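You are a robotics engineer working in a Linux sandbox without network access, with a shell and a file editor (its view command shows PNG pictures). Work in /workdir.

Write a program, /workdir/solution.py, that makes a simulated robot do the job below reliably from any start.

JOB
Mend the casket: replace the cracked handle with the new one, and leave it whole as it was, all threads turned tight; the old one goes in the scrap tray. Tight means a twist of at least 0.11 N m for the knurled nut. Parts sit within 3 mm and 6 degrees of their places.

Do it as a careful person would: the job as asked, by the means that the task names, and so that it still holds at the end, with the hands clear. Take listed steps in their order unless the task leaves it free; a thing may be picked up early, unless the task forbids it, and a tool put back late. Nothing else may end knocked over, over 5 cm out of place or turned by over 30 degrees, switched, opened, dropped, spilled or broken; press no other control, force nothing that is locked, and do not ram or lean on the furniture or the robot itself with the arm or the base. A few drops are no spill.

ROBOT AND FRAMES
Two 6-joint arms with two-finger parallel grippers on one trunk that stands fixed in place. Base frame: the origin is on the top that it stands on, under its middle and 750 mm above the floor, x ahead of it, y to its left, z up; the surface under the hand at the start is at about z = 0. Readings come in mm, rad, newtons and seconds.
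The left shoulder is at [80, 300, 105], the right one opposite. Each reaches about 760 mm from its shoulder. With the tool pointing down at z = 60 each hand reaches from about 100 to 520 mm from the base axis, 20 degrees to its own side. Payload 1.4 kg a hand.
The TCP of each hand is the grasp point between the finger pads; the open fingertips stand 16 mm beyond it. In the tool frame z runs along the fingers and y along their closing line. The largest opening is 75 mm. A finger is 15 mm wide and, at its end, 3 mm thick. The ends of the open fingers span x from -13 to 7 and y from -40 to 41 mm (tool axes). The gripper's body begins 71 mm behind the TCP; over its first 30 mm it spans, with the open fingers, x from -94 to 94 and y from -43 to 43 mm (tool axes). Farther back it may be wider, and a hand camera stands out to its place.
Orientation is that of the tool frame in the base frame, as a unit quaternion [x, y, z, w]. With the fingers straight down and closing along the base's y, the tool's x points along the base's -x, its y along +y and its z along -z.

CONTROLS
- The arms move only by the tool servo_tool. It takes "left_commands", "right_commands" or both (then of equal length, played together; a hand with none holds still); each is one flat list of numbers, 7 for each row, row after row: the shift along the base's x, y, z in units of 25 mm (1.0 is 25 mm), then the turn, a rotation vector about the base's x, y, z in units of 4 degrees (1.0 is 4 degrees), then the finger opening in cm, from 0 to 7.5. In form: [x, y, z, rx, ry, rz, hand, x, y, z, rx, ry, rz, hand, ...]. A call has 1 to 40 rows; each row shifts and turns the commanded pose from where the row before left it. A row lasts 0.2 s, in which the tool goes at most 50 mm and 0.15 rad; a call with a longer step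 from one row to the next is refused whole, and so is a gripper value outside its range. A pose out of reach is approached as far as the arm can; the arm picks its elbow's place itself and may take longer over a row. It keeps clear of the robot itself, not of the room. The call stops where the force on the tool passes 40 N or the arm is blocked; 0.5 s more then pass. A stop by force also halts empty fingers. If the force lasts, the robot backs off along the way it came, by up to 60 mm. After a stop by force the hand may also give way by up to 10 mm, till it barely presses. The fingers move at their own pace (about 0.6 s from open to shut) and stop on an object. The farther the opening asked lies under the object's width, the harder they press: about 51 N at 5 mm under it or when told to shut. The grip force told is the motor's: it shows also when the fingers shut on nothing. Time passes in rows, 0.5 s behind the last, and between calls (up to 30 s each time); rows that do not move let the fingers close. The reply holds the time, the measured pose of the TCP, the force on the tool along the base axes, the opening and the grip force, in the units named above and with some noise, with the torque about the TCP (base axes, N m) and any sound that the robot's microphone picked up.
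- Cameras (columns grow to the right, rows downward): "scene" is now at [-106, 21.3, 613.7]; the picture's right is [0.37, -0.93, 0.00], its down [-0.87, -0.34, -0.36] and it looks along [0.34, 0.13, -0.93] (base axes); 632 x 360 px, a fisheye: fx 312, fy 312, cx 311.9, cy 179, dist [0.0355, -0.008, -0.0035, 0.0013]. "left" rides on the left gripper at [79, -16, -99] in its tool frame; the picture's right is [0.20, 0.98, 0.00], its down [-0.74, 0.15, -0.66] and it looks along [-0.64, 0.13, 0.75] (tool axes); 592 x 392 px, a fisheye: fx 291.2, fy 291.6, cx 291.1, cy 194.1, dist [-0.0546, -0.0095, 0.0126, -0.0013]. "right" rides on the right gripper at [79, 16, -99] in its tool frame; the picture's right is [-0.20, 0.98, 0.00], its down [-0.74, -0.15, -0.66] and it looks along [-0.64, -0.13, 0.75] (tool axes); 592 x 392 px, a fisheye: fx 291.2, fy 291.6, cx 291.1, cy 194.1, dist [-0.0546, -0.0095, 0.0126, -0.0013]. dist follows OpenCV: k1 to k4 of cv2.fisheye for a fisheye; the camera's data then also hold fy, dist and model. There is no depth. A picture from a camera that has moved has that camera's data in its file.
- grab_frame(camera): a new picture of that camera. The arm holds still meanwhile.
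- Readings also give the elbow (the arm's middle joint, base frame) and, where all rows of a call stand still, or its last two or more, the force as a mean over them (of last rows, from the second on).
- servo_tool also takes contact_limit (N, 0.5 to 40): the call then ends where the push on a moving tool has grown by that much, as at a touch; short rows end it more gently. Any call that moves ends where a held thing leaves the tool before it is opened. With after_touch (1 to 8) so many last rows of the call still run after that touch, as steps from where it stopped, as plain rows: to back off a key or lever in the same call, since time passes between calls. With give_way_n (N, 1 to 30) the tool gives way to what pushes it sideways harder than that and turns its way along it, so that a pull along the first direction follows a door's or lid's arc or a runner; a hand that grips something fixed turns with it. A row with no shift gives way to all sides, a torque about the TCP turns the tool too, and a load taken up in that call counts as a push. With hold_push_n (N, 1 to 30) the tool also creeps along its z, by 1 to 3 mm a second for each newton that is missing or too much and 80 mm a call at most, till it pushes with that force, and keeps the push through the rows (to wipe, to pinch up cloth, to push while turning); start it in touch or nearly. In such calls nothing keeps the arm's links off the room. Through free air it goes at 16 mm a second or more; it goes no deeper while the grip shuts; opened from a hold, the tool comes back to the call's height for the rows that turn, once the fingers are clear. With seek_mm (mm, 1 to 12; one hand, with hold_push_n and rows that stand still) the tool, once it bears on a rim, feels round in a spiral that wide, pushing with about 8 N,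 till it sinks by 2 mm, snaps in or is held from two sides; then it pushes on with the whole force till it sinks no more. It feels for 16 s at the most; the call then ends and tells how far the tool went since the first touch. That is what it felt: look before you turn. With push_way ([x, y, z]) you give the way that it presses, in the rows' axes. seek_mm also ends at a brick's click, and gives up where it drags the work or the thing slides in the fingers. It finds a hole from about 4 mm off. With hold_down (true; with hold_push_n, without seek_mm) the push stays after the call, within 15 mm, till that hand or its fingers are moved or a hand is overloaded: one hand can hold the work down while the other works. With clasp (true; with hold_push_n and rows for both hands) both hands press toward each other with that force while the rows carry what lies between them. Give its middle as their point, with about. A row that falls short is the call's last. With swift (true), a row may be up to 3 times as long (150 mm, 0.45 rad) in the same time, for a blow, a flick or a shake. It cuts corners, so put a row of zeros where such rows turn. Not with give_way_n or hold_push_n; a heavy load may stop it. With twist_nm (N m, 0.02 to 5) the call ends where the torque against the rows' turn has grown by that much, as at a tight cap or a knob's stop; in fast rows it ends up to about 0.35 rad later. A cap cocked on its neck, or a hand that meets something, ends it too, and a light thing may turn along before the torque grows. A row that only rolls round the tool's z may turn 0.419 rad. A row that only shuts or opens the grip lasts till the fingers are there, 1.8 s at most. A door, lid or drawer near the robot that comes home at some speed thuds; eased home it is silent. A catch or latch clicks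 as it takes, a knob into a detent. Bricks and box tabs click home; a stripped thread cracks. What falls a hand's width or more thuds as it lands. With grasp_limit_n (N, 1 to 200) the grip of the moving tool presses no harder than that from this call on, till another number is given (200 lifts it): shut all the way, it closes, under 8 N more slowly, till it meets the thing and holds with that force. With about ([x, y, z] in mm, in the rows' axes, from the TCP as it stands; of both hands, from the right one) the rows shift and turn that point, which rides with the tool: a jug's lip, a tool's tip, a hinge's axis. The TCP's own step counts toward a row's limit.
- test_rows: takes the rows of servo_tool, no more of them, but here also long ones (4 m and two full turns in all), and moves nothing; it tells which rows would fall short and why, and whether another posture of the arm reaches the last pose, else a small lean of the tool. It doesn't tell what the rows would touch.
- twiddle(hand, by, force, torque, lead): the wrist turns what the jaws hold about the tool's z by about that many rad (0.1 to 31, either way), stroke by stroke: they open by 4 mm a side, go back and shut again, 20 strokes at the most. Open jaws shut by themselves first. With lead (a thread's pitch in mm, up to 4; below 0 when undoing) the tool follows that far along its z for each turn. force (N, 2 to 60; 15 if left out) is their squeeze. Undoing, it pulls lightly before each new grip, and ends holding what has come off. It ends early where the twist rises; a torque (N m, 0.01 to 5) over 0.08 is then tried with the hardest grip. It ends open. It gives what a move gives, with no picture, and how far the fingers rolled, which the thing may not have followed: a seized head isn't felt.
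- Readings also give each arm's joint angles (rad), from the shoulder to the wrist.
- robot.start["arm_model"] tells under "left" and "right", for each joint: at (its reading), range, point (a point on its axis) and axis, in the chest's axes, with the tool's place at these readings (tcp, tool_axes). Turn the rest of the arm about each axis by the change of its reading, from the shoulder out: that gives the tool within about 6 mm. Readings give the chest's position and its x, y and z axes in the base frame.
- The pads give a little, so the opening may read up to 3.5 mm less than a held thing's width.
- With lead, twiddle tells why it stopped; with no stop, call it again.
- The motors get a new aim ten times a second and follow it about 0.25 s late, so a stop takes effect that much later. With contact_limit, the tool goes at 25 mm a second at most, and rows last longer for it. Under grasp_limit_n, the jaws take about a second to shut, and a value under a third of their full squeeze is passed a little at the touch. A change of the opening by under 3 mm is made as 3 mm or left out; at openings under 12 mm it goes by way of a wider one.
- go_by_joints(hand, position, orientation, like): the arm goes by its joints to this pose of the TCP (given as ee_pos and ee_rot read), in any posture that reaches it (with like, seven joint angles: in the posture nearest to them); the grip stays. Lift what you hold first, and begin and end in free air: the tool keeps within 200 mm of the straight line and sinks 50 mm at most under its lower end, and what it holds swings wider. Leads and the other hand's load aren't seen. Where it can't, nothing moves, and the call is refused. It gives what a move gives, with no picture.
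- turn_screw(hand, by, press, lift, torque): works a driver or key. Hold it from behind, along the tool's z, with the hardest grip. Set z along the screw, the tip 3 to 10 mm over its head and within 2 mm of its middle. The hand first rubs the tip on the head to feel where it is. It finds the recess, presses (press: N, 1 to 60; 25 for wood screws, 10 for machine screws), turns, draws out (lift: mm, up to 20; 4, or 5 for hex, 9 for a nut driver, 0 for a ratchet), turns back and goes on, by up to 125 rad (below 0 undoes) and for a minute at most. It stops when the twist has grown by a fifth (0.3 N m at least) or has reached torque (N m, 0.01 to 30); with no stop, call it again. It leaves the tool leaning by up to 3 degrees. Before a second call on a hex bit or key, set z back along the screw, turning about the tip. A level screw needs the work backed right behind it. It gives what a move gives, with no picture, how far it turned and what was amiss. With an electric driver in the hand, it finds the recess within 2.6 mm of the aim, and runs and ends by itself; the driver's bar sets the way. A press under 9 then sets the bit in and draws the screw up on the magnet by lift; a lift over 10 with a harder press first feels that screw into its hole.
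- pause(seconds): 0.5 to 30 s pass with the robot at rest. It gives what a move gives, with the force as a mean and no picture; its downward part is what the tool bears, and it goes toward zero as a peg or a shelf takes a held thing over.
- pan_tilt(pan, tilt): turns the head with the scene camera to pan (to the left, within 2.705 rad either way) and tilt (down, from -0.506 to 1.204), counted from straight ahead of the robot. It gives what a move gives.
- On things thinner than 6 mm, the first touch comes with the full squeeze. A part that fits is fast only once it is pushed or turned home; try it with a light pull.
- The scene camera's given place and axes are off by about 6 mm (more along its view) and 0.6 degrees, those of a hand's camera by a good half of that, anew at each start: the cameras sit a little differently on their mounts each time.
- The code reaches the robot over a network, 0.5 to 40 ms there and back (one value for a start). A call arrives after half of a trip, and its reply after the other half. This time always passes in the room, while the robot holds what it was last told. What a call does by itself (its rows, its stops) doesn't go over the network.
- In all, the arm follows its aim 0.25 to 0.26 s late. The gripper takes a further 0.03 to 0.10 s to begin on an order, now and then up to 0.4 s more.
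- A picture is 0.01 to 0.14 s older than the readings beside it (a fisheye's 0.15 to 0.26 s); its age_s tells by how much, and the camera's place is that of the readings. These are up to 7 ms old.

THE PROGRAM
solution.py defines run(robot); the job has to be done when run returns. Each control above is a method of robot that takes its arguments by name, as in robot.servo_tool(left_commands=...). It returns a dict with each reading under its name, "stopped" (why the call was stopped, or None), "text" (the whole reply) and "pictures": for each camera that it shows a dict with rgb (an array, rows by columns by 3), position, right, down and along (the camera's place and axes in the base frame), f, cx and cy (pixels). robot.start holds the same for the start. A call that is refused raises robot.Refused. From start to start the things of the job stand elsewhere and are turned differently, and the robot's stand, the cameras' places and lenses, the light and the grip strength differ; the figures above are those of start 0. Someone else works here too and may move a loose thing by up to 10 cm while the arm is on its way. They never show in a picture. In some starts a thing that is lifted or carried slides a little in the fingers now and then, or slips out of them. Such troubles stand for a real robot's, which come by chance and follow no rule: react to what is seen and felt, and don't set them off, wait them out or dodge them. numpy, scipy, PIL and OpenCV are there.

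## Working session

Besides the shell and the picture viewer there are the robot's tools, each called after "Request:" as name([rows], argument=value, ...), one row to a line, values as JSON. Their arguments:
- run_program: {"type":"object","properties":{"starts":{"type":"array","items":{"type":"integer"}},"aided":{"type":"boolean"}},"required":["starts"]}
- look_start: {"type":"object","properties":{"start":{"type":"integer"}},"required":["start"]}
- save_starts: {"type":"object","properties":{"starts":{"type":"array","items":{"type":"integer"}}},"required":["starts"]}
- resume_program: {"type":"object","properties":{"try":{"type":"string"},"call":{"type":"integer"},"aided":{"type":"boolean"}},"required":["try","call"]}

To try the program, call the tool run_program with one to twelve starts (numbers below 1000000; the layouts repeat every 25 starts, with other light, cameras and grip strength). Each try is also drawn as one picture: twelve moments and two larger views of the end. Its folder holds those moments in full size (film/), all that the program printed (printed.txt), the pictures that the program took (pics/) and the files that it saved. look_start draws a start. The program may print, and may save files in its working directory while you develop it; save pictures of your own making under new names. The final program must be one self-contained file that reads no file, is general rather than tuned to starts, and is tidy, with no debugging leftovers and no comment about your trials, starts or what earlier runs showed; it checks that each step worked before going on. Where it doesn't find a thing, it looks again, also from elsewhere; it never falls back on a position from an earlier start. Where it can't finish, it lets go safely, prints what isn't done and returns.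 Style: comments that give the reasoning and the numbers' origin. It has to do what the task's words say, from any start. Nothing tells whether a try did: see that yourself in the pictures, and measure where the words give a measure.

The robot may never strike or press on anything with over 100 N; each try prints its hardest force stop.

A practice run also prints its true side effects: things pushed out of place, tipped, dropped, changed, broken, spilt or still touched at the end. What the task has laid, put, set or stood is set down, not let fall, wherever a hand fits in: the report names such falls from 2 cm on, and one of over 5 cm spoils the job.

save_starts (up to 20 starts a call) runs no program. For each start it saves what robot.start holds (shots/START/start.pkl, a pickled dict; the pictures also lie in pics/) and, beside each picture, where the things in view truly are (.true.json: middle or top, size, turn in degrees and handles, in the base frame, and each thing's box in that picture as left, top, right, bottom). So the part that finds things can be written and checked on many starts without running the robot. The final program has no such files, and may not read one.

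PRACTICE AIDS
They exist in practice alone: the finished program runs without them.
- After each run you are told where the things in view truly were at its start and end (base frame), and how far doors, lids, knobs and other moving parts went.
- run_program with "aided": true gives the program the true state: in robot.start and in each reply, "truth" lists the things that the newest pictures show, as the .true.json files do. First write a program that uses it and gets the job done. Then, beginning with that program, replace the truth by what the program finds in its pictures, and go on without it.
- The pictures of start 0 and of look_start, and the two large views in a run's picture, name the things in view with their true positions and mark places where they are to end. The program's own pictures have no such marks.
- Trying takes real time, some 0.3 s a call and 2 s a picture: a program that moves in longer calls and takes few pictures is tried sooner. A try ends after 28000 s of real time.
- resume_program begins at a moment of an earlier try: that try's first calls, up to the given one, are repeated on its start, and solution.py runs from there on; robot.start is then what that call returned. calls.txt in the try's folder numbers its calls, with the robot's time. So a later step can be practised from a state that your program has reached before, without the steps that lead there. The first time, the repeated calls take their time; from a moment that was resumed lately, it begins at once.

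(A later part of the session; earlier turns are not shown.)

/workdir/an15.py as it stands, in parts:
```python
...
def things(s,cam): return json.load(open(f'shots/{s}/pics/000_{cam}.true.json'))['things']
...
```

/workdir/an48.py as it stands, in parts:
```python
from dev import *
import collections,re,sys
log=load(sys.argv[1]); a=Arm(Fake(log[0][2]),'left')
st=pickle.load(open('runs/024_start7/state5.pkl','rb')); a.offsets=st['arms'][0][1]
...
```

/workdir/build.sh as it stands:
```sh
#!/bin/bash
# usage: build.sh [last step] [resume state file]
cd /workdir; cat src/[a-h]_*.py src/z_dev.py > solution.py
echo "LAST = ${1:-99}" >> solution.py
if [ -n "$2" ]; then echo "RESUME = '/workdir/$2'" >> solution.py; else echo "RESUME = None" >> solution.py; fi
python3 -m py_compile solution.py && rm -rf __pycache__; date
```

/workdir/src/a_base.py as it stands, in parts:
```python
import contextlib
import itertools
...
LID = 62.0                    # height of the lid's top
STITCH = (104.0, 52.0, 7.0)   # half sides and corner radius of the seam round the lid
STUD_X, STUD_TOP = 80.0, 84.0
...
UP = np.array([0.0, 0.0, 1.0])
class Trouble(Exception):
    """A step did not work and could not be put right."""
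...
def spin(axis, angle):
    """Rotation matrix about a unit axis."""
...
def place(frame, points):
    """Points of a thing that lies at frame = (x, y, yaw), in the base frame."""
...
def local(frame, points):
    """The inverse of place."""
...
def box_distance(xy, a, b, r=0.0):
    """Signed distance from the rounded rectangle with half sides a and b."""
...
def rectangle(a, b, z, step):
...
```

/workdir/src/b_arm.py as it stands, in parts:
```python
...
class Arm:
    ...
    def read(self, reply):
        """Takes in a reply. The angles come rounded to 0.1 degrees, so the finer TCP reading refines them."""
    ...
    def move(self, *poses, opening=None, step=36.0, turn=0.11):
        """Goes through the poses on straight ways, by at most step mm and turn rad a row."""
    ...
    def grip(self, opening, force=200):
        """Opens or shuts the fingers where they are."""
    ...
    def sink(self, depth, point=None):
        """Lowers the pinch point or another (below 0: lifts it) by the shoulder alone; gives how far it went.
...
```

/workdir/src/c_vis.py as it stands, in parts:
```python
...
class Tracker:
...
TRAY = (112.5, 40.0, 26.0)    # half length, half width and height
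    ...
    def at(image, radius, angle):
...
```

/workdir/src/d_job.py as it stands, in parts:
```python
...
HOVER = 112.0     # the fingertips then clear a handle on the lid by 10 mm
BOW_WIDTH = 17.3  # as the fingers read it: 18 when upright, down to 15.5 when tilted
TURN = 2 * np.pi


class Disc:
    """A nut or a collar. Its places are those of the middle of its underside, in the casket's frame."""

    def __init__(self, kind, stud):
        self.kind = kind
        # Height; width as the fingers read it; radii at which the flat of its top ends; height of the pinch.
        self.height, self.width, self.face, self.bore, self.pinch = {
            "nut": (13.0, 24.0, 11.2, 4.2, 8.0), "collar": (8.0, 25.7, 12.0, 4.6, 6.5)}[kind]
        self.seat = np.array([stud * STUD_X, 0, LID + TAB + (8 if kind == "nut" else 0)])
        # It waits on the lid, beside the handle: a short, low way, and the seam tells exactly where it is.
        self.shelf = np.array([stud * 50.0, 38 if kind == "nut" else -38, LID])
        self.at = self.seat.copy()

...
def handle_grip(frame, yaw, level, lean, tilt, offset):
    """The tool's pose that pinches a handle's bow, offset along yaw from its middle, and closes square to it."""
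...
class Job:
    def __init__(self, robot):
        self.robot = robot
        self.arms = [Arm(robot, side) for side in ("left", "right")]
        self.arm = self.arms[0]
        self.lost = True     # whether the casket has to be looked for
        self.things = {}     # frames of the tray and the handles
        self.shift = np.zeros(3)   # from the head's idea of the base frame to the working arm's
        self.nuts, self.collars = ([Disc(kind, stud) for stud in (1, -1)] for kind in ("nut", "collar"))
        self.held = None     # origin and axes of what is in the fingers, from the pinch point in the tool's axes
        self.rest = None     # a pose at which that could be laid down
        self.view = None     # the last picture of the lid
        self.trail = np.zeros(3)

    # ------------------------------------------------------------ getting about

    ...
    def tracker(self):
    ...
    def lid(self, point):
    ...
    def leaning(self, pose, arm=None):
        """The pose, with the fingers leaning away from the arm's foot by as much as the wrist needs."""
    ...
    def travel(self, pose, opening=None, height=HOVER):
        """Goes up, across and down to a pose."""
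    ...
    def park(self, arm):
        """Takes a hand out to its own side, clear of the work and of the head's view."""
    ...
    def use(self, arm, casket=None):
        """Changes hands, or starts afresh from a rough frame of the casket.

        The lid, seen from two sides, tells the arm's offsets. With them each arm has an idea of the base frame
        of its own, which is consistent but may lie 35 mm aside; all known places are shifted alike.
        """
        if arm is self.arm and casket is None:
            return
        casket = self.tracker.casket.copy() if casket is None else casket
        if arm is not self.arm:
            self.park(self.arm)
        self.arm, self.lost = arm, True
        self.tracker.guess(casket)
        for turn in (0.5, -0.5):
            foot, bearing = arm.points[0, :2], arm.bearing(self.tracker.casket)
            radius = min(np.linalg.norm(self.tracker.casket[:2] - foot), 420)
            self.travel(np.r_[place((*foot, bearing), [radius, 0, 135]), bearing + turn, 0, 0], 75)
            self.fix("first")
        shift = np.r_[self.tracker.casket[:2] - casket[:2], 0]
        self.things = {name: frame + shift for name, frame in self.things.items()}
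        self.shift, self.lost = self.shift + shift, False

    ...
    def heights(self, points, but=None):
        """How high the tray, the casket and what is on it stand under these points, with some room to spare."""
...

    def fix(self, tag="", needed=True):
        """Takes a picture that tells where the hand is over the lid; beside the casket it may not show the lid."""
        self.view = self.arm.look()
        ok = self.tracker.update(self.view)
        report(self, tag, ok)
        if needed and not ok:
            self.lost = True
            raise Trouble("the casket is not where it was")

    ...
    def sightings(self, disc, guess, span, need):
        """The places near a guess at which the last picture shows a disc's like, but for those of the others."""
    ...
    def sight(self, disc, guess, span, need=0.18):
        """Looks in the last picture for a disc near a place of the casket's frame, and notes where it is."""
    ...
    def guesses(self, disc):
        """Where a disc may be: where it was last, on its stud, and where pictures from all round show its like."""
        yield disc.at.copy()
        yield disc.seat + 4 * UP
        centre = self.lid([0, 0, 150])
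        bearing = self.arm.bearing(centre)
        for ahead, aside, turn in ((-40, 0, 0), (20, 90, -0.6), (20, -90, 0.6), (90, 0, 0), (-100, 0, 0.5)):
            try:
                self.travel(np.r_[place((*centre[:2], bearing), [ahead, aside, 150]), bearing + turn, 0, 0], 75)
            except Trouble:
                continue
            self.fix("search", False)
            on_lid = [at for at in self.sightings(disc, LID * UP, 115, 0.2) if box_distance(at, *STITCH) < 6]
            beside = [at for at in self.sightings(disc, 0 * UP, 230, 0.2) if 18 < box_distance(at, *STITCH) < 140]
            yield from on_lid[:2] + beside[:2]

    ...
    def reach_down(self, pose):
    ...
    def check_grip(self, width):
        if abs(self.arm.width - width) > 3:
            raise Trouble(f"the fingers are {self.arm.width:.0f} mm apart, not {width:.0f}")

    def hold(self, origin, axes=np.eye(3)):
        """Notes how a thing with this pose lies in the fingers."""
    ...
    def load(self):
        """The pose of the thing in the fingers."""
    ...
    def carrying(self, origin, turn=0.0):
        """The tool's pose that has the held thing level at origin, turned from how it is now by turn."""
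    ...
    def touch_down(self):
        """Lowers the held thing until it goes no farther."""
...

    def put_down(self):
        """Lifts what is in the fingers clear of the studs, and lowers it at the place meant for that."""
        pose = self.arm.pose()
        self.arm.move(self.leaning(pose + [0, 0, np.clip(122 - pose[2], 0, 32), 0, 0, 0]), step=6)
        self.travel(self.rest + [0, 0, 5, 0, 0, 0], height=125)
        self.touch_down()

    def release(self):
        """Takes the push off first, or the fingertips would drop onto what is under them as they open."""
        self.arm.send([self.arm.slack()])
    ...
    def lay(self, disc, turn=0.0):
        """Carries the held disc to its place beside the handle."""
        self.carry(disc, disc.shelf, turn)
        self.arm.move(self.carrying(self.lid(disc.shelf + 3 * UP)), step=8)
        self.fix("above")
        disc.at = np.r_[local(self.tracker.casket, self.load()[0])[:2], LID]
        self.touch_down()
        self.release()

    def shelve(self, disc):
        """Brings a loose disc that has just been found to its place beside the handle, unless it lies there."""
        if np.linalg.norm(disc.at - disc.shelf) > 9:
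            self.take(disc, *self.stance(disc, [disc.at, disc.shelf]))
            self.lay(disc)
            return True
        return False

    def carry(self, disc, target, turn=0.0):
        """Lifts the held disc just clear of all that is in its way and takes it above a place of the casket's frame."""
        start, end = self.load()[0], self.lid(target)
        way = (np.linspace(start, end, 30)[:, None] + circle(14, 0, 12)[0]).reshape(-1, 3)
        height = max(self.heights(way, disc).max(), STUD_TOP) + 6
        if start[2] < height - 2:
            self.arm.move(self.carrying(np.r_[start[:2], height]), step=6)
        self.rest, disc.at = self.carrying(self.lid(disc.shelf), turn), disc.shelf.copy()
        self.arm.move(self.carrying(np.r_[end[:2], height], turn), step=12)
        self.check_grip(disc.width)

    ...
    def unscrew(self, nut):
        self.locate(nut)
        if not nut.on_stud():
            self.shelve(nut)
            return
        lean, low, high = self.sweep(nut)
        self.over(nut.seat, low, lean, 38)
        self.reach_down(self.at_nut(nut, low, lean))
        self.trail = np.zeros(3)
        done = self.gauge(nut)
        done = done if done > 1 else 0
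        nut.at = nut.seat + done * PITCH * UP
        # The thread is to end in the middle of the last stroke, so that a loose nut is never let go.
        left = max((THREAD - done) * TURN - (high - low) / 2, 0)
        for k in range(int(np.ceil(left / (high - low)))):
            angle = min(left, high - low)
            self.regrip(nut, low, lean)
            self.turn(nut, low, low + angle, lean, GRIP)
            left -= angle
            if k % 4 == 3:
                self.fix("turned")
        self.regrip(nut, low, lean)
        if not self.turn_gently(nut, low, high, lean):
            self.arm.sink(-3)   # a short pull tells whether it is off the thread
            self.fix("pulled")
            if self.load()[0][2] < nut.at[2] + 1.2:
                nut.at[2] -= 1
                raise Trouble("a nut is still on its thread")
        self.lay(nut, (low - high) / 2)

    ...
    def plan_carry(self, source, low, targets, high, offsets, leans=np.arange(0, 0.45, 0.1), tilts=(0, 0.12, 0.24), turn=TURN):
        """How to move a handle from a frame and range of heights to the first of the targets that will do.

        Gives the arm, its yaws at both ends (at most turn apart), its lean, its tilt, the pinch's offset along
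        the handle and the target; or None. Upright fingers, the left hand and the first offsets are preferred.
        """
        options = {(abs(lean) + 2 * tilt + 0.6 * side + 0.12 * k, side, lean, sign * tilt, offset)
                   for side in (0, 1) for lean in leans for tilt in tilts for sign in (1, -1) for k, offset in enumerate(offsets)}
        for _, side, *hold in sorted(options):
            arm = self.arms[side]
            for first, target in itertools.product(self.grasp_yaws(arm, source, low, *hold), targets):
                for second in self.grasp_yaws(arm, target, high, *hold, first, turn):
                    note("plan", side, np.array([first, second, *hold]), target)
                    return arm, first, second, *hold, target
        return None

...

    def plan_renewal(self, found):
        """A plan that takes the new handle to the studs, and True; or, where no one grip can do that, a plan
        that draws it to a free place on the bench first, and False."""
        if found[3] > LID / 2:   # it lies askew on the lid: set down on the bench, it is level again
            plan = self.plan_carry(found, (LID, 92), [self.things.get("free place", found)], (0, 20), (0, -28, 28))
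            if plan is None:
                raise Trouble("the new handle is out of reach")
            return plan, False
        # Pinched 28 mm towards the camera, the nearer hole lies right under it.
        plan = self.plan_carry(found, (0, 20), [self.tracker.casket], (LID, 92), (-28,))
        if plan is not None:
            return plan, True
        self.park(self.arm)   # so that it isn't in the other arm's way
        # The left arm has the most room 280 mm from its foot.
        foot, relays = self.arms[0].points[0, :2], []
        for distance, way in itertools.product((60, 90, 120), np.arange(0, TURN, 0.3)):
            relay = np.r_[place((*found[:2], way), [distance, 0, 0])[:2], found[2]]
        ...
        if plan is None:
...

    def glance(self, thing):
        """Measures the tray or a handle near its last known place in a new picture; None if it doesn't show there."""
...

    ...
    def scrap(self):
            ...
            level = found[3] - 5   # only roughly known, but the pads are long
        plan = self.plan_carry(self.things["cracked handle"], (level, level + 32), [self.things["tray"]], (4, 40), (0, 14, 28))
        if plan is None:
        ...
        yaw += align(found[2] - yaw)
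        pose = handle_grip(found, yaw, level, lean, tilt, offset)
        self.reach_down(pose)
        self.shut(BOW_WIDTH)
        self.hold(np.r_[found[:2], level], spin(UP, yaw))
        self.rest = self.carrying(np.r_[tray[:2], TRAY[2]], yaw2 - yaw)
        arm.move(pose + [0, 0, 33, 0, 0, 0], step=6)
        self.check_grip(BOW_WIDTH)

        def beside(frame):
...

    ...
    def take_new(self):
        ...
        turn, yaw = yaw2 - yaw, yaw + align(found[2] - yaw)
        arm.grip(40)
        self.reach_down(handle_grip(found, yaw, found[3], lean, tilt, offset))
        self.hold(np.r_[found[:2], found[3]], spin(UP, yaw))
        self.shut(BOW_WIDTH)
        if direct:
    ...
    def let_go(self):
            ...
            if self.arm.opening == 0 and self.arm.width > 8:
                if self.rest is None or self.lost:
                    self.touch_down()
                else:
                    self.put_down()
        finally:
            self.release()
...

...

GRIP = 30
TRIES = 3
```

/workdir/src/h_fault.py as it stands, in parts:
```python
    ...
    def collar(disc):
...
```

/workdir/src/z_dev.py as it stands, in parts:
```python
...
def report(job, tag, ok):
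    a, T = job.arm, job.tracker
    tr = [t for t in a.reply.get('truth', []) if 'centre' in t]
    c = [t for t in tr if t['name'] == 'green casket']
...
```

```bash
cd /workdir; python3 pic.py 4 2 029_start128:390,395,466,470:220,90,380,250; python3 show.py 029_start131 7 7 | grep -v '^ sink\|touch\|nudge\|turned' | cut -c1-190 | head -50
```

```text
355 t509 over (600 10 2 3) [49.9 -36.4 113.3] w 38.9 F [-5.2 5.9 -2.6] Mz -0.09 c330,114,42 -67.0 0 col[51 -37 66]-67/0
 sight collar [50.43 -38.33 62. ] [0.62]
359 t513 shut (523 13 3 3) [51.2 -36.2 67.8] w 25.6 F [0.8 -0.7 2.7] Mz 0.08 c330,114,42 -67.0 0 col[50 -35 66]-66/0
 sight collar [50.14 -37.11 62. ] [0.53]
 held [1.81 -0.32 5.71]
FAULT moved
374 t531 over (594 15 7 3) [50.1 -42.4 112.4] w 38.6 F [-6.8 4.9 -2.8] Mz 0.11 c330,115,42 -67.0 0 
 sight collar [] 0.06264744
377 t534 over (563 10 5 3) [79.3 -1.8 114.1] w 38.6 F [-7.8 4.5 -3.9] Mz -0.07 c330,115,42 -67.0 0 
 sight collar [74.11 -4.12 71. ] [0.28]
 on stud [79.89 0.15 60.29]
380 t536 search (639 10 4 2) [-34.4 -25.4 152.2] w 74.6 F [3.2 -5.1 1.5] Mz 0.04 c330,115,42 -67.0 0 new[1 2 80]113/0
 sight collar [-50.59 -37.01 62. 77.01 -0.9 62. -80.32 -1.29 62. ] [0.62 0.36 0.29]
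 sight collar [49.07 -110.98 0. -185.52 86.05 0. ] [0.72 0.37]
383 t544 over (568 3 2 2) [74.8 0.9 112.2] w 37.7 F [-6.2 5.5 -3.8] Mz 0.06 c330,115,42 -67.0 0 
 sight collar [78.31 -0.72 62. ] [0.35]
387 t548 shut (547 9 9 25) [78.7 0.4 67.6] w 23.2 F [6.3 -2.9 1. ] Mz -0.2 c307,99,42 -45.0 0 
 sight collar [78.19 0.13 62. ] [0.24]
 held [1.29 -0.26 5.49]
392 t554 above (397 8 1 3) [52.1 -38.7 69.9] w 23.2 F [4.4 -4.7 1.2] Mz -0.1 c307,99,42 -45.0 0 
405 t565 over (459 16 4 3) [52.1 -39.2 110.9] w 39.1 F [-5.2 6.6 -3. ] Mz 0.04 c307,99,42 -45.0 0 
 sight collar [51.59 -39.02 62. ] [0.45]
409 t570 shut (384 3 3 3) [51.8 -39.1 68.3] w 23.2 F [3.4 -4.9 1.5] Mz -0.07 c307,99,42 -45.0 0 
 sight collar [50.08 -39.81 62. ] [0.28]
 held [2.62 -0.62 5.99]
415 t576 lining up (500 13 0 3) [84.1 1. 94.3] w 23.2 F [-3.5 1.5 0. ] Mz 0.03 c307,99,42 -45.0 0 
 in hand [0.24 0.06 -0.03] [0.32]
 error [-1.75 1.44 2. ] -0.0 [88.02]
420 t581 lining up (505 6 0 3) [81.8 0.6 91.9] w 23.2 F [0. -0.4 -0.4] Mz 0.02 c307,99,42 -45.0 0 
 in hand [0.14 -0.05 -0.02] [0.25]
 error [0.18 0.08 2. ] -0.0 [85.6]
427 t587 lowered (497 6 2 3) [82. 0.6 90.4] w 23.2 F [-2.9 2.5 4.8] Mz 0.01 c307,99,42 -45.0 0 
 in hand [-0.11 0.13 0.01] [0.23]
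 ledge 84.0 attempt 0 [80.16 -0.16 84.09]
432 t591 lining up (510 7 1 3) [81.8 0.6 91.7] w 23.2 F [3.7 -2.4 -0.2] Mz -0.01 c307,99,42 -45.0 0 
 in hand [0.02 -0.03 -0. ] [0.25]
 error [0.11 0.1 2. ] -0.0 [85.45]
439 t596 lowered (491 4 1 3) [82. 0.7 90.3] w 23.2 F [-0.1 -0.1 7.8] Mz 0.0 c307,99,42 -45.0 0 
 in hand [-0.16 0.02 0.02] [0.25]
 ledge 84.0 attempt 1 [80.16 -0.05 84.04]
443 t599 lining up (502 7 2 3) [81.8 0.8 91.1] w 23.2 F [7.1 -6.4 1.8] Mz 0.05 c307,99,42 -45.0 0 
 in hand [0.03 -0.5 -0. ] [0.24]
 error [0.51 -0.15 2. ] -0.0 [84.79]
450 t610 lining up (503 5 1 3) [82.3 1.7 90.4] w 23.2 F [0.7 -1.4 0.7] Mz 0.03 c307,99,42 -45.0 0 
 in hand [0.22 -0.23 -0.03] [0.24]
 error [-0.48 -0.38 2. ] -0.0 [84.17]
461 t624 lining up (478 8 0 3) [81.6 1.6 93.3] w 23.1 F [2.1 -0.5 0.9] Mz 0.02 c307,99,42 -45.0 0 
 in hand [-0.09 -0.13 0.01] [0.26]
 error [0.14 -0.91 2. ] -0.0 [86.98]
468 t636 lining up (486 11 0 3) [82.4 1.2 90.9] w 23.1 F [1. -1.8 0.5] Mz 0.02 c307,99,42 -45.0 0 
```

View /workdir/pics/m1.png

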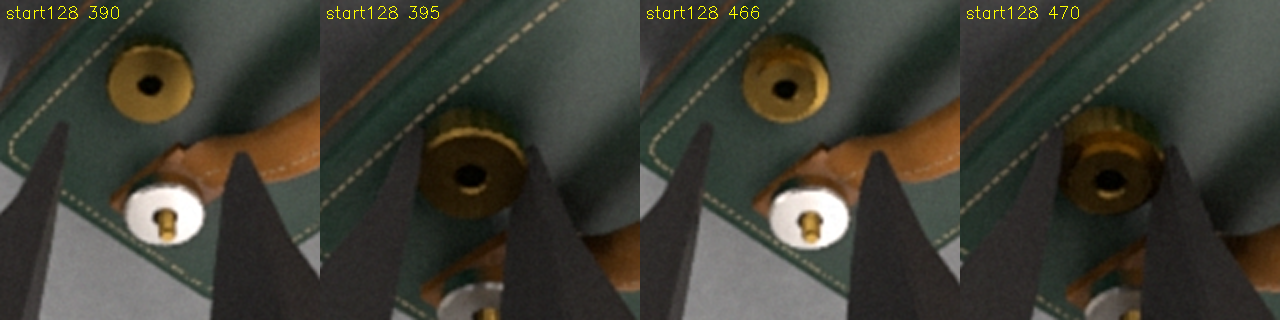

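```bash
cd /workdir; python3 show.py 029_start126 6 6 | grep -v '^ sink\|touch\|nudge\|turned' | cut -c1-190 | head -40
cat > an52.py <<'E'
import re,glob,sys,numpy as np
S={}
for f in sorted(glob.glob('runs/02[149]_*/dev.txt')):
    L=open(f).read().split('\n')
    for a,b in zip(L,L[1:]):
        m=re.match(r'\d+ t\d+ (over|shut|gauge|lining up|lowered) .* w ([\d.]+) ',a); n=re.match(r'\s+sight (nut|collar) \[(.+?)\] \[(.+?)\]',b)
        if m and n and 'start131' not in f and 'start134' not in f and 'start128' not in f:
            z=float(n.group(2).split()[2]); S.setdefault((m.group(1),n.group(1),'stud' if z>64 else 'lid'),[]).append((float(n.group(3).split()[0]),float(m.group(2))))
for k,v in sorted(S.items()):
    v=np.array(v); print(k,len(v),'score',np.percentile(v[:,0],[0,5,50,100]).round(2),'w',np.percentile(v[:,1],[0,5,50,100]).round(1))
E
python3 an52.py
```

```text
288 t420 first (380 17 3 22) [71.2 -83.2 141.1] w 75.0 F [-3.6 -6.1 -4. ] Mz -0.03 c376,109,42 -71.0 0 
291 t423 first (369 22 27 6) [46.4 -72.8 123.7] w 75.0 F [5. 7.8 4.1] Mz 0.07 c376,109,42 -71.0 0 
 measure new handle 62.0 0.7 0.29 [332.07 -96.79 0.14 54.54]
 measure new handle 0 1.0 0.86 [374.17 -78.3 0.08 -4.37]
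 measure new handle 62.0 0.68 0.41 [357.17 -82.11 0.09 6.34]
 measure new handle 0 0.99 0.86 [373.99 -75.5 0.08 -3.7 ]
 measure new handle 62.0 0.52 0.35 [309.05 -78.01 0.07 54.73]
 measure new handle 0 0.85 0.96 [373.29 -74.81 0.08 -1.13]
FAULT moved
330 t467 first (687 28 2 22) [-3.6 -10.9 136.6] w 75.0 F [-6.8 4.3 -3.9] Mz -0.06 c376,109,42 -71.0 0 
333 t471 first (411 10 1 3) [0.2 0.5 133.2] w 75.0 F [7.1 -3.8 4.1] Mz 0.03 c376,109,42 -71.0 0 
 measure new handle 62.0 0.62 0.36 [380.52 -107.83 -0.02 44.29]
 measure new handle 0 0.72 0.85 [433.53 -156.81 0.15 -2.26]
 plan 0 [0.15 -1.24 0.4 -0.24 -28. ] [383.21 110.07 -1.24]
 measure new handle 0 0.86 0.91 [431.75 -156.05 0.13 0.51]
Trouble: the new handle has slid in the fingers
 measure new handle 62.0 0.61 0.32 [382.33 -103.11 -0.05 49.1 ]
 measure new handle 0 0.7 0.78 [435.27 -154.53 0.14 -2.22]
 plan 0 [0.14 -1.24 0.4 -0.24 -28. ] [383.21 110.07 -1.24]
 measure new handle 0 0.89 0.93 [433.84 -152.82 0.14 0.75]
 in hand [-16.8 6.55 32.18] [-13.5 22.87 -0.52] 0.76 [-0.03 1.15 0.04]
403 t541 handle over (414 6 3 3) [-28.8 -1.4 118.6] w 17.3 F [4.4 -2.5 0.9] Mz 0.06 c376,109,42 -71.0 0 new[-1 0 112]108/4
 in hand [-16.5 8.24 31.59] [-16.49 22.94 -0.51] 0.64 [-0.36 0.28 0.05]
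407 t545 lining up (405 7 0 3) [-26.8 2.1 112.9] w 17.3 F [-6.4 1.4 -3.3] Mz -0.07 c376,109,42 -71.0 0 new[1 4 107]109/1
 in hand [-16.51 8.41 31.54] [-16.81 22.93 -0.55] 0.64 [-0.08 0.03 0.13]
 error [-2.26 0.38 2.44] -0.39 [88.84 89.96]
415 t558 lining up (400 5 0 3) [-27.5 1.1 112.4] w 17.3 F [-0.6 0.7 -1. ] Mz 0.0 c376,109,42 -71.0 0 new[0 3 106]109/0
 in hand [-16.56 8.44 31.5 ] [-16.92 22.85 -0.53] 0.61 [-0.05 -0.05 0.1 ]
 error [-0.93 0.05 2.65] -0.15 [88.45 89.16]
423 t570 lining up (435 11 0 3) [-28. -0.7 111.4] w 17.3 F [-0.4 1.2 -0.9] Mz 0.03 c376,109,42 -71.0 0 new[-1 1 105]109/0
 in hand [-16.62 8.5 31.46] [-17.08 22.77 -0.5 ] 0.63 [-0.59 -0.2 2.01]
 error [1.08 0.16 2.72] 0.08 [87.52 88.09]
430 t582 lining up (438 7 1 3) [-27.4 0.2 111.9] w 17.3 F [0.2 -0.3 -1. ] Mz 0.0 c376,109,42 -71.0 0 new[1 2 106]109/0
 in hand [-16.52 8.66 31.47] [-17.38 22.97 -0.5 ] 0.64 [-0.11 0.07 0.19]
 error [-0.11 0.48 2.46] 0.28 [87.88 88.97]
437 t593 lining up (410 6 0 3) [-27.3 1.2 112.1] w 17.3 F [3.2 -0.8 1.9] Mz 0.05 c376,109,42 -71.0 0 new[0 3 106]109/1
 in hand [-16.51 8.8 31.43] [-17.65 22.99 -0.53] 0.66 [0.07 -0.35 -0.14]
 error [-1.4 0.09 2.68] -0.15 [88.22 88.85]
444 t604 lining up (419 8 0 3) [-27.5 0.6 112.6] w 17.3 F [2.3 -0.4 -0.4] Mz -0.01 c376,109,42 -71.0 0 new[0 2 107]109/1
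 in hand [-16.5 8.81 31.43] [-17.71 23.01 -0.52] 0.64 [-0.14 -0.23 0.3 ]
('gauge', 'nut', 'stud') 104 score [0.34 0.4  0.54 0.72] w [23.2 23.5 36.7 39. ]
('over', 'collar', 'lid') 47 score [0.39 0.43 0.54 0.7 ] w [38.  38.1 38.9 39.1]
('over', 'collar', 'stud') 59 score [0.31 0.4  0.47 0.6 ] w [36.4 36.6 38.  39. ]
('over', 'nut', 'lid') 56 score [0.42 0.51 0.59 0.69] w [36.3 36.4 38.  39. ]
('over', 'nut', 'stud') 59 score [0.44 0.48 0.59 0.68] w [36.5 36.5 37.9 39. ]
('shut', 'collar', 'lid') 47 score [0.32 0.4  0.48 0.56] w [24.9 25.  25.4 25.8]
('shut', 'collar', 'stud') 59 score [0.3  0.34 0.39 0.48] w [24.9 25.  25.4 25.9]
('shut', 'nut', 'lid') 54 score [0.36 0.39 0.48 0.53] w [23.  23.2 23.5 23.8]
```

```bash
cd /workdir; grep -h 'Trouble' runs/024*/dev.txt runs/021*/dev.txt | sort | uniq -c; python3 show.py 029_start126 1 2 | grep -v 'touch\|nudge' | grep -B12 -A22 'still on its' | cut -c1-190; cat runs/02[149]*/dev.txt | grep ' turned [0-9-]' | sed 's/.* w \([0-9.]*\) .*/\1/' | sort -n | uniq -c | tr '\n' ' '
```

```text
      1 Trouble in letting go: the left arm was stopped: stopped in row 1 (left hand): the force on the tool passed its limit at 40 N (the readings are from after the stop); the commanded pose is now the measured one
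      3 Trouble: the left arm was stopped: out of reach
      1 Trouble: the left arm was stopped: stopped in row 1 (left hand): the force on the tool passed its limit at 40 N (the readings are from after the stop); the commanded pose is now the measured one
      4 Trouble: the new handle can't be made out
      2 Trouble: the new handle has slid in the fingers
      5 Trouble: the new handle is out of reach
      4 Trouble: the nut has slid in the fingers
      1 Trouble: the right arm has no way to [337. 113. 135.]
50 t103 turned 2.70 79.7 z88.6 [2.2 0.5 0.19] [79. 0.4 89. ] w 23.9 F [-5.5 6.5 -0.9] Mz -0.06 c376,109,42 -71.0 0 col[80 2 71]-71/0 nut[80 2 86]-169/0
52 t110 turned 2.70 80.2 z87.8 [2.13 0.28 0.74] [79.2 -0. 88.2] w 23.7 F [-7.1 6.8 0.3] Mz -0.03 c376,109,42 -71.0 0 col[80 2 71]-71/0 nut[80 2 87]-13/0
54 t111 turned (507 1 6 3) [79.4 1.3 88.1] w 23.7 F [-5.9 7.1 -0.3] Mz -0.08 c376,109,42 -71.0 0 col[80 2 71]-71/0 nut[80 2 87]-12/0
56 t118 turned 2.70 80.6 z90.7 [2.02 0.77 0.23] [79.2 2.6 91.1] w 23.4 F [-6.6 7.7 0.5] Mz -0.05 c376,109,42 -71.0 0 col[80 2 71]-71/0 nut[80 2 87]143/0
58 t123 turned 1.25 80.8 z89.2 [1.81 0.93 0.47] [82.2 0.9 90. ] w 23.5 F [7.5 -4. 4.9] Mz -0.09 c376,109,42 -71.0 0 col[80 2 71]-71/0 nut[80 2 87]-147/0
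62 t128 gripped (576 17 2 3) [81.5 -2. 91.1] w 24.0 F [-3.1 1.6 0. ] Mz 0.02 c376,109,42 -71.0 0 col[80 2 71]-71/0 nut[80 2 87]-146/0
63 t132 turned 2.70 81.0 z91.1 [2.04 1.24 0.54] [80.2 0.9 91.4] w 24.0 F [-6.2 6.6 -0.2] Mz -0.08 c376,109,42 -71.0 0 col[80 2 71]-71/0 nut[80 1 88]9/1
65 t133 gently (506 3 1 3) [79. 2.3 90.8] w 24.0 F [-6.3 6.7 -0.1] Mz -0.05 c376,109,42 -71.0 0 col[80 2 71]-71/0 nut[80 1 88]10/1
 sink -3 -0.9 lag 27 band 22
 sink -3 -1.8 lag 30 band 22
 sink -3 -2.3 lag 35 band 22
70 t137 pulled (517 2 1 3) [79. 2.4 92. ] w 24.0 F [3.6 -1.6 -0.5] Mz -0.01 c376,109,42 -71.0 0 col[80 2 71]-71/0 nut[80 1 89]10/0
Trouble: a nut is still on its thread
 sink 3 2.4 lag 25 band 20
 sink 3 0.2 lag 27 band 20
 sink 3 0.2 lag 32 band 20
 sink 3 0.4 lag 37 band 20
 sink 3 0.5 lag 41 band 20
 sink 3 0.6 lag 46 band 20
 sink 3 0.8 lag 47 band 20
84 t151 over (563 12 0 3) [77.3 0.3 114.7] w 37.0 F [-8.3 6.1 -5.6] Mz 0.07 c376,109,42 -71.0 0 col[80 2 71]-71/0 nut[80 1 87]10/0
 sight nut [80.31 -0.41 80. ] [0.65]
 on stud [80.34 -0.39 79.95]
87 t156 over (506 11 1 3) [81.6 -4.1 114. ] w 37.0 F [-8.8 5.1 -3.9] Mz 0.05 c376,109,42 -71.0 0 col[80 2 71]-71/0 nut[80 1 87]10/0
 sink -2.8 -5.5 lag 18 band 25
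 sink 2.7 1.9 lag 26 band 24
 sink 2.7 4.8 lag 24 band 24
 sink -2.1 0.0 lag 30 band 25
 sink -2.1 -5.6 lag 22 band 25
95 t164 gauge (561 18 0 3) [81.3 0.6 92.4] w 37.0 F [5.1 -3.4 0.6] Mz -0.01 c376,109,42 -71.0 0 col[80 2 71]-71/0 nut[80 1 87]10/0
 sight nut [80.85 -0.96 79.95] [0.58]
 on stud [79.83 -0.24 80.93]
 sink 3.0 4.2 lag 23 band 26
 sink -1.2 -0.9 lag 25 band 25
101 t169 gripped (571 14 1 3) [81. -0.5 90.2] w 23.9 F [5.5 -2.6 0.5] Mz 0.02 c376,109,42 -71.0 0 col[80 2 71]-71/0 nut[80 2 88]9/0
      4 23.2      35 23.3     117 23.4     415 23.5     108 23.6     309 23.7     432 23.8     217 23.9     226 24.0     135 24.1 
```

```bash
cd /workdir; python3 show.py 029_start127 9 10 | grep -v 'touch\|nudge\|^ sink' | grep -B22 -A6 "catch" | cut -c1-190; grep -h '  plan' runs/02[14]*/dev.txt | awk '{$1=$1};1' | cut -c1-60 | grep -- '-28' 
```

```text
 sight nut [-79.95 -0.39 75. ] [0.47]
 on stud [-79.82 -0.32 74.8 ]
== step 9 done at call 567
572 t800 over (503 1 2 2) [48.4 38. 112.8] w 36.9 F [-6.7 4.2 -2.7] Mz -0.06 c312,131,42 -63.0 0 nut[49 40 69]-78/0
 sight nut [48.76 38.12 62. ] [0.69]
575 t803 over (538 0 1 2) [50.2 39.3 109.4] w 36.9 F [5.5 -3.4 2. ] Mz 0.07 c312,131,42 -63.0 0 nut[49 40 69]-78/0
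586 t813 shut (650 1 1 2) [51.3 37.6 70.2] w 23.1 F [-2.8 2. 0.7] Mz 0.0 c312,131,42 -63.0 0 nut[50 39 69]-79/0
 sight nut [49.34 36.42 62. ] [0.48]
 held [2.83 -0.17 7.98]
595 t821 lining up (576 0 1 2) [82.8 1.6 93.3] w 23.1 F [2.3 -1.5 -1.3] Mz -0.02 c312,131,42 -63.0 0 col[79 1 71]-62/0 nut[81 3 92]-80/0
 in hand [-0.08 0.14 0.01] [0.41]
 error [-0.79 0.57 2. ] -0.0 [85.09]
601 t830 lining up (600 1 0 2) [81.8 1.5 93.5] w 23.1 F [0.2 0.1 -0.9] Mz 0.04 c312,131,42 -63.0 0 col[79 1 71]-62/0 nut[81 3 92]-80/0
 in hand [-0.11 0.02 0.01] [0.41]
 error [-0.21 -0.3 2. ] -0.0 [85.36]
604 t832 lowered (614 4 0 2) [81.6 0.9 89. ] w 23.1 F [-1.9 2.1 1. ] Mz 0.0 c312,131,42 -63.0 0 col[80 2 71]-62/0 nut[81 2 87]-80/0
 in hand [-0.16 0.51 0.01] [0.46]
 ledge 84.0 attempt 0 [79.57 -0.28 80.88]
612 t841 gripped (618 3 3 2) [81.7 -1.8 90.5] w 24.0 F [-1. 1.2 -0.3] Mz 0.07 c312,131,42 -63.0 0 col[80 2 71]-62/0 nut[81 3 88]-79/0
613 t847 turned -3.60 80.4 z90.5 [0.9 -0.45 1.76] [80.7 -1.4 93.8] w 24.0 F [4.9 -3.9 4.8] Mz 0.07 c312,131,42 -63.0 0 col[80 2 71]-62/0 nut[82 0 91]77/0
615 t848 gently (625 3 0 2) [80.8 -0.3 93.9] w 24.0 F [4.2 -3.8 4.4] Mz 0.08 c312,131,42 -63.0 0 col[80 2 71]-62/0 nut[82 0 91]75/0
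620 t855 above (634 3 1 2) [47.9 33.8 71.8] w 24.0 F [5. -4.3 1.4] Mz 0.07 c312,131,42 -63.0 0 nut[50 37 69]177/1
Trouble: a nut doesn't catch its thread
640 t873 over (541 0 1 2) [50.5 35.2 111.1] w 37.8 F [3.7 -2.2 1. ] Mz -0.08 c312,130,42 -63.0 0 nut[50 36 69]177/0
 sight nut [50.09 34.17 62. ] [0.62]
643 t876 over (589 2 4 2) [51.2 34.8 109.2] w 37.8 F [6. -4.7 2.2] Mz -0.06 c312,130,42 -63.0 0 nut[50 36 69]177/0
649 t881 shut (567 7 2 2) [51.1 35.6 71. ] w 23.4 F [-5.4 2.7 0. ] Mz -0.01 c312,130,42 -63.0 0 nut[50 37 69]178/0
 sight nut [50.75 34.58 62. ] [0.5]
 held [1.12 0.16 8.96]
plan 0 [ 0.95 -1.62 0. 0. -28. ] [208.45 118.19 1.53]
plan 0 [ 0.13 -1.23 0.2 0. -28. ] [383.44 110.01 -1.23]
plan 0 [ -0.27 -1.1 0. 0. -28. ] [313.16 129.03 -1.1 ]
plan 0 [ -2.82 -1.71 0. 0. -28. ] [274.26 136.35 1.43]
plan 0 [ -2.91 -1.18 0. 0. -28. ] [346.62 113.48 -1.18]
plan 0 [ -0.2 1.04 0. 0. -28. ] [321.46 67.31 1.04]
plan 0 [ 0.18 -1.56 0.1 0. -28. ] [385.4 58.96 -1.56]
plan 0 [ -2.19 -1.64 0. 0. -28. ] [338.14 67.76 1.5 ]
plan 0 [ -1.44 -1.94 0. 0. -28. ] [168.67 87.28 1.2 ]
plan 0 [ -0.24 -1.53 0.2 0. -28. ] [231.66 84.77 -1.53]
plan 0 [ -0.18 1.19 0. 0. -28. ] [357.71 139.1 1.19]
plan 0 [ 0.97 -1.62 0. 0. -28. ] [208.69 119.56 1.52]
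plan 0 [ 0.13 -1.24 0.2 0. -28. ] [384.1 109.67 -1.24]
plan 0 [ 0.18 -1.55 0.1 0. -28. ] [384.07 58.91 -1.55]
plan 0 [ -0.18 -2.08 0.1 0. -28. ] [360.47 115.51 1.06]
plan 0 [ 0.11 1.09 0. 0. -28. ] [376.13 129.24 1.09]
plan 0 [ 0.33 1.3 0. 0. -28. ] [350.06 259.12 1.3 ]
plan 0 [ -1.75 -1.28 0. 0. -28. ] [217.92 89.3 -1.28]
plan 0 [ 0.11 -2.09 0. 0. -28. ] [365.51 128.83 1.05]
plan 0 [ -1.13 -1.36 0.1 0. -28. ] [203.73 111.12 -1.36]
plan 0 [ 0.03 -1.7 0. 0. -28. ] [322.62 120.7 1.44]
plan 0 [ -0.07 -0.78 0. 0. -28. ] [214.19 103.89 -0.78]
plan 0 [ -0.08 -0.78 0.1 0. -28. ] [214.19 103.89 -0.78]
```

```bash
cd /workdir; cat an45.py dev.py; cat an42.py
```

```text
from dev import *
import sys
Arm.clear=lambda s,p: True
Job.park=lambda s,a: None
def mk(R):
    def grasp_yaw(self, arm, frame, heights, lean, tilt, offset):
        ways = []
        for flip in (0, np.pi):
            yaw = arm.bearing(frame) + wrap(frame[2] + flip - arm.bearing(frame))
            poses = [np.r_[place((*frame[:2], yaw), [offset, 0, z + bow(offset)[0]]), yaw, lean, tilt] for z in heights]
            room = min(map(arm.room, poses))
            if room > (R if heights[0]>=LID else 0.07) and (heights[0] >= LID or not self.fouls(arm, poses[0], 36)) and arm.clear(poses[0]):
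                ways.append((min(room, 0.25), -abs(yaw - arm.bearing(frame)), yaw))
        return max(ways)[2] if ways else None
    return grasp_yaw
for k in range(25):
    st=pickle.load(open(f'shots/{k}/start.pkl','rb')); job=Job(Fake(st))
    T={}
    for f in glob.glob(f'shots/{k}/pics/*.true.json'):
        d=json.load(open(f)); d=d if isinstance(d,list) else d.get('things',d)
        for t in d:
            if 'centre' in t: T[t['name']]=np.r_[t['centre'][:2],np.radians(t['yaw'])]
    c=T['green casket']; job.arm=job.nearer(c); job.things['tray']=[v for n,v in T.items() if 'tray' in n][0]
    for a in job.arms: a.tracker.state[:3]=c
    out=[]
    for R in (0.07,0.10):
        Job.grasp_yaw=mk(R)
        try:
            p,direct=job.plan_renewal(np.r_[T['new handle'],0]); out.append(f"{p[0].side[0]} {'D' if direct else 'relay'} lean {p[3]:.2f} tilt {p[4]:.2f}")
        except Trouble as e: out.append(str(e))
    print(k,' | '.join(out))
import pickle, json, sys, types, glob, os, time
src=''.join(open('/workdir/src/'+f).read() for f in sorted(os.listdir('/workdir/src')) if f[0] in 'abcdefgh' and f.endswith('.py'))
note=lambda *a: None
exec(compile(src,'sol','exec'))
np.set_printoptions(precision=2, suppress=True, linewidth=200)
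class Fake:
    def __init__(s,start): s.start=start
def load(run):
    return pickle.load(open(f'/workdir/runs/{run}/log.pkl','rb'))
def draw(view,pts,sc=2,col=(255,0,255),im=None):
    if im is None: im=cv2.resize(view.rgb[...,::-1].astype(np.uint8),None,fx=sc,fy=sc,interpolation=cv2.INTER_CUBIC)
    for p in view.pixels(pts).reshape(-1,2):
        cv2.circle(im,(int(round((p[0]+.5)*sc-.5)),int(round((p[1]+.5)*sc-.5))),1,col,-1)
    return im
def metas(run, every=False):
    """yields index, meta, view getter, arm"""
    log=load(run); arms={s:Arm(Fake(log[0][2]),s) for s in ('left','right')}; m=None
    for i,(n,kw,r) in enumerate(log):
        if n=='grab_frame' and kw['camera']!='scene' and ('meta' in r or every and m):
            if 'meta' in r:
                m=r['meta']; a=arms[m['side']]; a.q,a.offsets,a.eye,a.width=m['q'],m['offsets'],m['eye'],m['width']
            else: a.read(log[i-1][2]); m=dict(m,tag='-',truth=[t for t in r.get('truth',[]) if 'centre' in t])
            yield i,m,(lambda r=r,a=a,m=m: _v(r,a,m)),a
def _v(r,a,m):
    v=View(r['pictures'][m['side']]); a.mount(v,a.offsets); a.mask(v); return v
import sys,glob,re,pickle,numpy as np
for d in sorted(sum((glob.glob(f'runs/{p}*') for p in sys.argv[1:]),[])):
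    try: log=pickle.load(open(d+'/log.pkl','rb'))
    except Exception: continue
    last={}; ev=[]
    for i,(n,kw,r) in enumerate(log):
        ee=np.array(r['left_ee_pos']) if 'left_ee_pos' in r else None
        if n in('grab_frame','start'):
            for t in r.get('truth',[]):
                if 'centre' in t and t['name'] in('new handle','scrap tray','green casket','cracked handle'):
                    c=np.array(t['centre'])
                    if t['name'] in last and np.linalg.norm(c-last[t['name']][1])>12 and not any(10<log[k][2].get('left_gripper_width',75)<20 for k in range(last[t['name']][0],i+1)):
                        ev.append((last[t['name']][0],i,t['name'],(c-last[t['name']][1]).round().tolist()))
                    last[t['name']]=(i,c)
    sl=[]
    for l in (open(d+'/dev.txt') if glob.glob(d+'/dev.txt') else []):
        m=re.match(r'\s+in hand \[\s*(\S+)\s+(\S+)\s+(\S+)\s*\] \[\S+\]$',l)
        if m: sl.append(np.hypot(float(m[1]),float(m[2])))
    print(d[5:],ev,'max disc slide',np.round(max(sl),1) if sl else '')
```

```bash
cd /workdir; mkdir -p old/v5; cp src/* old/v5/; mv src/h_fault.py old/h_fault.py
python3 - <<'E'
import re
p='src/d_job.py'; s=open(p).read()
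def rep(a,b,n=1):
    global s
    assert s.count(a)==n,(a,s.count(a)); s=s.replace(a,b)
# tags out of fix
s=re.sub(r'self\.fix\("[a-z ]+", ', 'self.fix(', s); s=re.sub(r'self\.fix\("[a-z ]+"\)', 'self.fix()', s)
rep('def fix(self, tag="", needed=True):','def fix(self, needed=True):')
rep('report(self, tag, ok)','report(self, None, ok)')
rep('''TURN = 2 * np.pi

''','''TURN = 2 * np.pi
GRIP = 30         # N on a nut: the fingers then slip round it at about 0.35 N m, three times "tight"
TRIES = 4         # goes at a step

# How a handle is carried: the arm, its yaw at both ends, its lean and tilt, the pinch's offset along the bow, the goal.
Plan = collections.namedtuple("Plan", "arm first second lean tilt offset target")

''')
rep('''

GRIP = 30
TRIES = 3
''','')
rep('''"nut": (13.0, 24.0, 11.2, 4.2, 8.0), "collar": (8.0, 25.7, 12.0, 4.6, 6.5)}''','''"nut": (13.0, 23.6, 11.2, 4.2, 8.0), "collar": (8.0, 25.4, 12.0, 4.6, 6.5)}''')
rep('''BOW_WIDTH = 17.3  # as the fingers read it: 18 when upright, down to 15.5 when tilted''','''BOW_WIDTH = 16.8  # as the fingers read it: 18 when upright, down to 15.5 when tilted''')
rep('''        if abs(self.arm.width - width) > 3:''','''        if abs(self.arm.width - width) > 1.8:''')
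rep('''        self.trail = np.zeros(3)

    # ------------------------------------------------------------ getting about''','''        self.drawn = False   # whether the new handle has been drawn to a handier place
        self.trail = np.zeros(3)   # how far the arm stays behind when it swings round a nut

    # ------------------------------------------------------------ getting about''')
rep('''            on_lid = [at for at in self.sightings(disc, LID * UP, 115, 0.2) if box_distance(at, *STITCH) < 6]
            beside = [at for at in self.sightings(disc, 0 * UP, 230, 0.2) if 18 < box_distance(at, *STITCH) < 140]
''','''            # From here the true ones score about 0.6 to 0.8; a handle's end or a spare part, up to 0.42.
            on_lid = [at for at in self.sightings(disc, LID * UP, 115, 0.48) if box_distance(at, *STITCH) < 6]
            beside = [at for at in self.sightings(disc, 0 * UP, 230, 0.48) if 18 < box_distance(at, *STITCH) < 140]
''')
rep('''    def put_down(self):
        """Lifts what is in the fingers clear of the studs, and lowers it at the place meant for that."""
        pose = self.arm.pose()
        self.arm.move(self.leaning(pose + [0, 0, np.clip(122 - pose[2], 0, 32), 0, 0, 0]), step=6)
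        self.travel(self.rest + [0, 0, 5, 0, 0, 0], height=125)
        self.touch_down()
''','''    def lift(self, height):
        """Raises the held thing straight up to a height, and makes sure of that before anything goes sideways.

        A joint at rest may stick, which the readings tell. A part may jam and raise the casket, which the picture tells.
        """
        pose = self.arm.pose()
        self.arm.move(self.leaning(pose + [0, 0, max(height - self.load()[0][2], 0), 0, 0, 0]), step=6)
        for _ in range(3):
            self.fix(box_distance(local(self.tracker.casket, pose[:3]), *STITCH) < 0)
            short = height - self.load()[0][2]
            if short < 3:
                return
            self.arm.sink(-short)
        raise Trouble("a part doesn't come free")

    def carry_off(self):
        """Takes what is in the fingers clear of the studs, to just above the place where it can rest."""
        self.lift(STUD_TOP + 14)
        self.travel(self.rest + [0, 0, 5, 0, 0, 0], height=125)
''')
rep('''        self.carry(disc, disc.shelf, turn)
        self.arm.move(self.carrying(self.lid(disc.shelf + 3 * UP)), step=8)
        self.fix()
        disc.at = np.r_[local(self.tracker.casket, self.load()[0])[:2], LID]
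        self.touch_down()
        self.release()
''','''        self.carry(disc, disc.shelf, turn)
        self.fix()
        if np.linalg.norm((self.load()[0] - self.lid(disc.shelf))[:2]) > 12:
            raise Trouble(f"the {disc.kind} hasn't got to its place")
        self.arm.move(self.carrying(self.lid(disc.shelf + 3 * UP)), step=8)
        self.leave(disc, np.r_[local(self.tracker.casket, self.load()[0])[:2], LID])

    def leave(self, disc, at):
        """Sets down the held disc, which is just above a place, and checks that it stays there."""
        self.touch_down()
        self.release()
        disc.at = at.copy()
        self.fix()
        if not self.sight(disc, at, 7):
            raise Trouble(f"the {disc.kind} doesn't lie where it was put")
''')
rep('''        height = max(self.heights(way, disc).max(), STUD_TOP) + 6
        if start[2] < height - 2:
            self.arm.move(self.carrying(np.r_[start[:2], height]), step=6)
        self.rest, disc.at = self.carrying(self.lid(disc.shelf), turn), disc.shelf.copy()
        self.arm.move(self.carrying(np.r_[end[:2], height], turn), step=12)
''','''        height = max(self.heights(way, disc).max(), STUD_TOP) + 8
        self.lift(height)
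        self.check_grip(disc.width)
        self.rest, disc.at = self.carrying(self.lid(disc.shelf), turn), disc.shelf.copy()
        self.arm.move(self.carrying(np.r_[self.lid(target)[:2], height], turn), step=12)
''')
rep('''        start, end = self.load()[0], self.lid(target)
        way = (np.linspace(start, end, 30)[:, None]''','''        way = (np.linspace(self.load()[0], self.lid(target), 30)[:, None]''')
rep('self.arm.sink(-3)   # a short pull','self.arm.sink(-4.5)   # a short pull')
rep('if self.load()[0][2] < nut.at[2] + 1.2:','if self.load()[0][2] < nut.at[2] + 1.5:')
rep('''        self.touch_down()
        self.release()
        collar.at = collar.seat.copy()
''','''        self.leave(collar, collar.seat)
''')
rep('''        Gives the arm, its yaws at both ends (at most turn apart), its lean, its tilt, the pinch's offset along
        the handle and the target; or None. Upright fingers, the left hand and the first offsets are preferred.
''','''        Gives a plan whose yaws are at most turn apart, or None. Upright fingers, the left hand and the first
        offsets are preferred.
''')
rep('return arm, first, second, *hold, target','return Plan(arm, first, second, *hold, target)')
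a=s.index('    def plan_renewal'); b=s.index('    def glance')
s=s[:a]+'''    def plan_relay(self, found):
        """A plan that draws the new handle to a free place on the bench, about 280 mm from the left arm's foot,
        where that arm has the most room; or None."""
        self.park(self.arm)   # so that it isn't in the other arm's way
        foot, relays = self.arms[0].points[0, :2], []
        for distance, way in itertools.product((60, 90, 120), np.arange(0, TURN, 0.3)):
            relay = np.r_[place((*found[:2], way), [distance, 0, 0])[:2], found[2]]
            edge = place(relay, rectangle(94, 12, 0, 12)[0])
            if min(box_distance(local(self.tracker.casket, edge), 112, 60).min(),
                   box_distance(local(self.things["tray"], edge), *TRAY[:2]).min()) > 18:
                relays.append((abs(np.linalg.norm(relay[:2] - foot) - 280) + 0.3 * distance, *relay))
        return self.plan_carry(found, (0, 8), np.array(sorted(relays)).reshape(-1, 4)[:8, 1:], (0, 8), (0, -28, 28, -46, 46),
                               np.arange(-0.3, 0.5, 0.15), (0, 0.15, 0.3, 0.45), 0.1)

    def plan_renewal(self, found):
        """A plan for the new handle, and whether it leads to the studs or only to a better place on the bench."""
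        direct = relay = None
        if found[3] > LID / 2:   # it lies askew on the lid: set down on the bench, it is level again
            relay = self.plan_carry(found, (LID, 98), [self.things.get("free place", found)], (0, 20), (0, -28, 28))
        else:
            # Pinched 28 mm towards the camera, the nearer hole lies right under it.
            direct = self.plan_carry(found, (0, 20), [self.tracker.casket], (LID, 92), (-28,))
            if direct is None or direct.tilt and not self.drawn:   # between tilted pads the oval bow rolls
                relay = self.plan_relay(found)
        if relay is None and direct is None:
            raise Trouble("the new handle is out of reach")
        return relay or direct, relay is None

'''+s[b:]
rep('''(level, level + 32), [self.things["tray"]]''','''(level, level + 38), [self.things["tray"]]''')
rep('''        self.rest = self.carrying(np.r_[tray[:2], TRAY[2]], yaw2 - yaw)
        arm.move(pose + [0, 0, 33, 0, 0, 0], step=6)
        self.check_grip(BOW_WIDTH)
''','''        self.lift(level + 38)   # the studs stand 22 mm high, and the handle may pitch a little
        self.check_grip(BOW_WIDTH)
        self.rest = self.carrying(np.r_[tray[:2], TRAY[2]], yaw2 - yaw)
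''')
rep('''        pose = handle_grip(found, yaw, level, lean, tilt, offset)
        self.reach_down(pose)
''','''        self.reach_down(handle_grip(found, yaw, level, lean, tilt, offset))
''')
rep('''        arm.grip(40)
        self.reach_down(handle_grip(found, yaw, found[3], lean, tilt, offset))
        self.hold(np.r_[found[:2], found[3]], spin(UP, yaw))
''','''        level = min(found[3], LID - 1)   # on the lid it is only roughly known, but the pads are long
        arm.grip(40)
        self.reach_down(handle_grip(found, yaw, level, lean, tilt, offset))
        self.hold(np.r_[found[:2], level], spin(UP, yaw))
''')
rep('''        if found[3] > LID / 2:
            self.rest = self.carrying(np.r_[target[:2], 12], turn)
            self.put_down()
        else:
            arm.move(self.carrying(self.load()[0] + 6 * UP), self.carrying(np.r_[target[:2], found[3] + 5]), step=8)
            self.touch_down()
        self.release()
''','''        if level > LID / 2:
            self.rest = self.carrying(np.r_[target[:2], 12], turn)
            self.carry_off()
        else:
            arm.move(self.carrying(self.load()[0] + 6 * UP), self.carrying(np.r_[target[:2], level + 5]), step=8)
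            self.drawn = True
        self.touch_down()
        self.release()
''')
rep('''                if self.rest is None or self.lost:
                    self.touch_down()
                else:
                    self.put_down()
''','''                if self.rest is not None and not self.lost:
                    with contextlib.suppress(Trouble):
                        self.carry_off()
                self.touch_down()
''')
open(p,'w').write(s)
p='src/a_base.py'; s=open(p).read(); rep('import contextlib','import collections\nimport contextlib'); open(p,'w').write(s)
p='src/z_dev.py'; s=open(p).read(); rep("    a, T = job.arm, job.tracker\n","    a, T = job.arm, job.tracker; tag = tag or sys._getframe(2).f_code.co_name\n"); open(p,'w').write(s)
E
cat runs/02[149]*/dev.txt | grep 'handle over\|lining up\|lowered' | sed 's/.* w \([0-9.]*\) .*/\1/' | sort -n | uniq -c | tr '\n' ' '; python3 - <<'E'
import pickle,glob,numpy as np
W=[]
for f in glob.glob('/workdir/runs/02[4789]_*/log.pkl'):
    for n,kw,r in pickle.load(open(f,'rb')):
        for s in('left','right'):
            if r.get(s+'_grip_force',0)>20 and 8<r[s+'_gripper_width']<21: W.append(r[s+'_gripper_width'])
print(np.percentile(W,[0,1,5,50,95,100]))
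E
./build.sh
```

```text
      4 0.0       1 17.2       8 17.3      79 17.8     105 17.9     111 18.0      39 18.1      14 23.0      25 23.1      62 23.2      41 23.3      27 23.4      44 23.5      16 23.6      49 23.7      34 23.8      11 24.9      31 25.0      26 25.1     123 25.2      40 25.3      10 25.4      86 25.5      30 25.6      75 25.7      67 25.8 [15.9   15.928 17.3   17.9   18.1   18.2  ]
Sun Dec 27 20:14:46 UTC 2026
```

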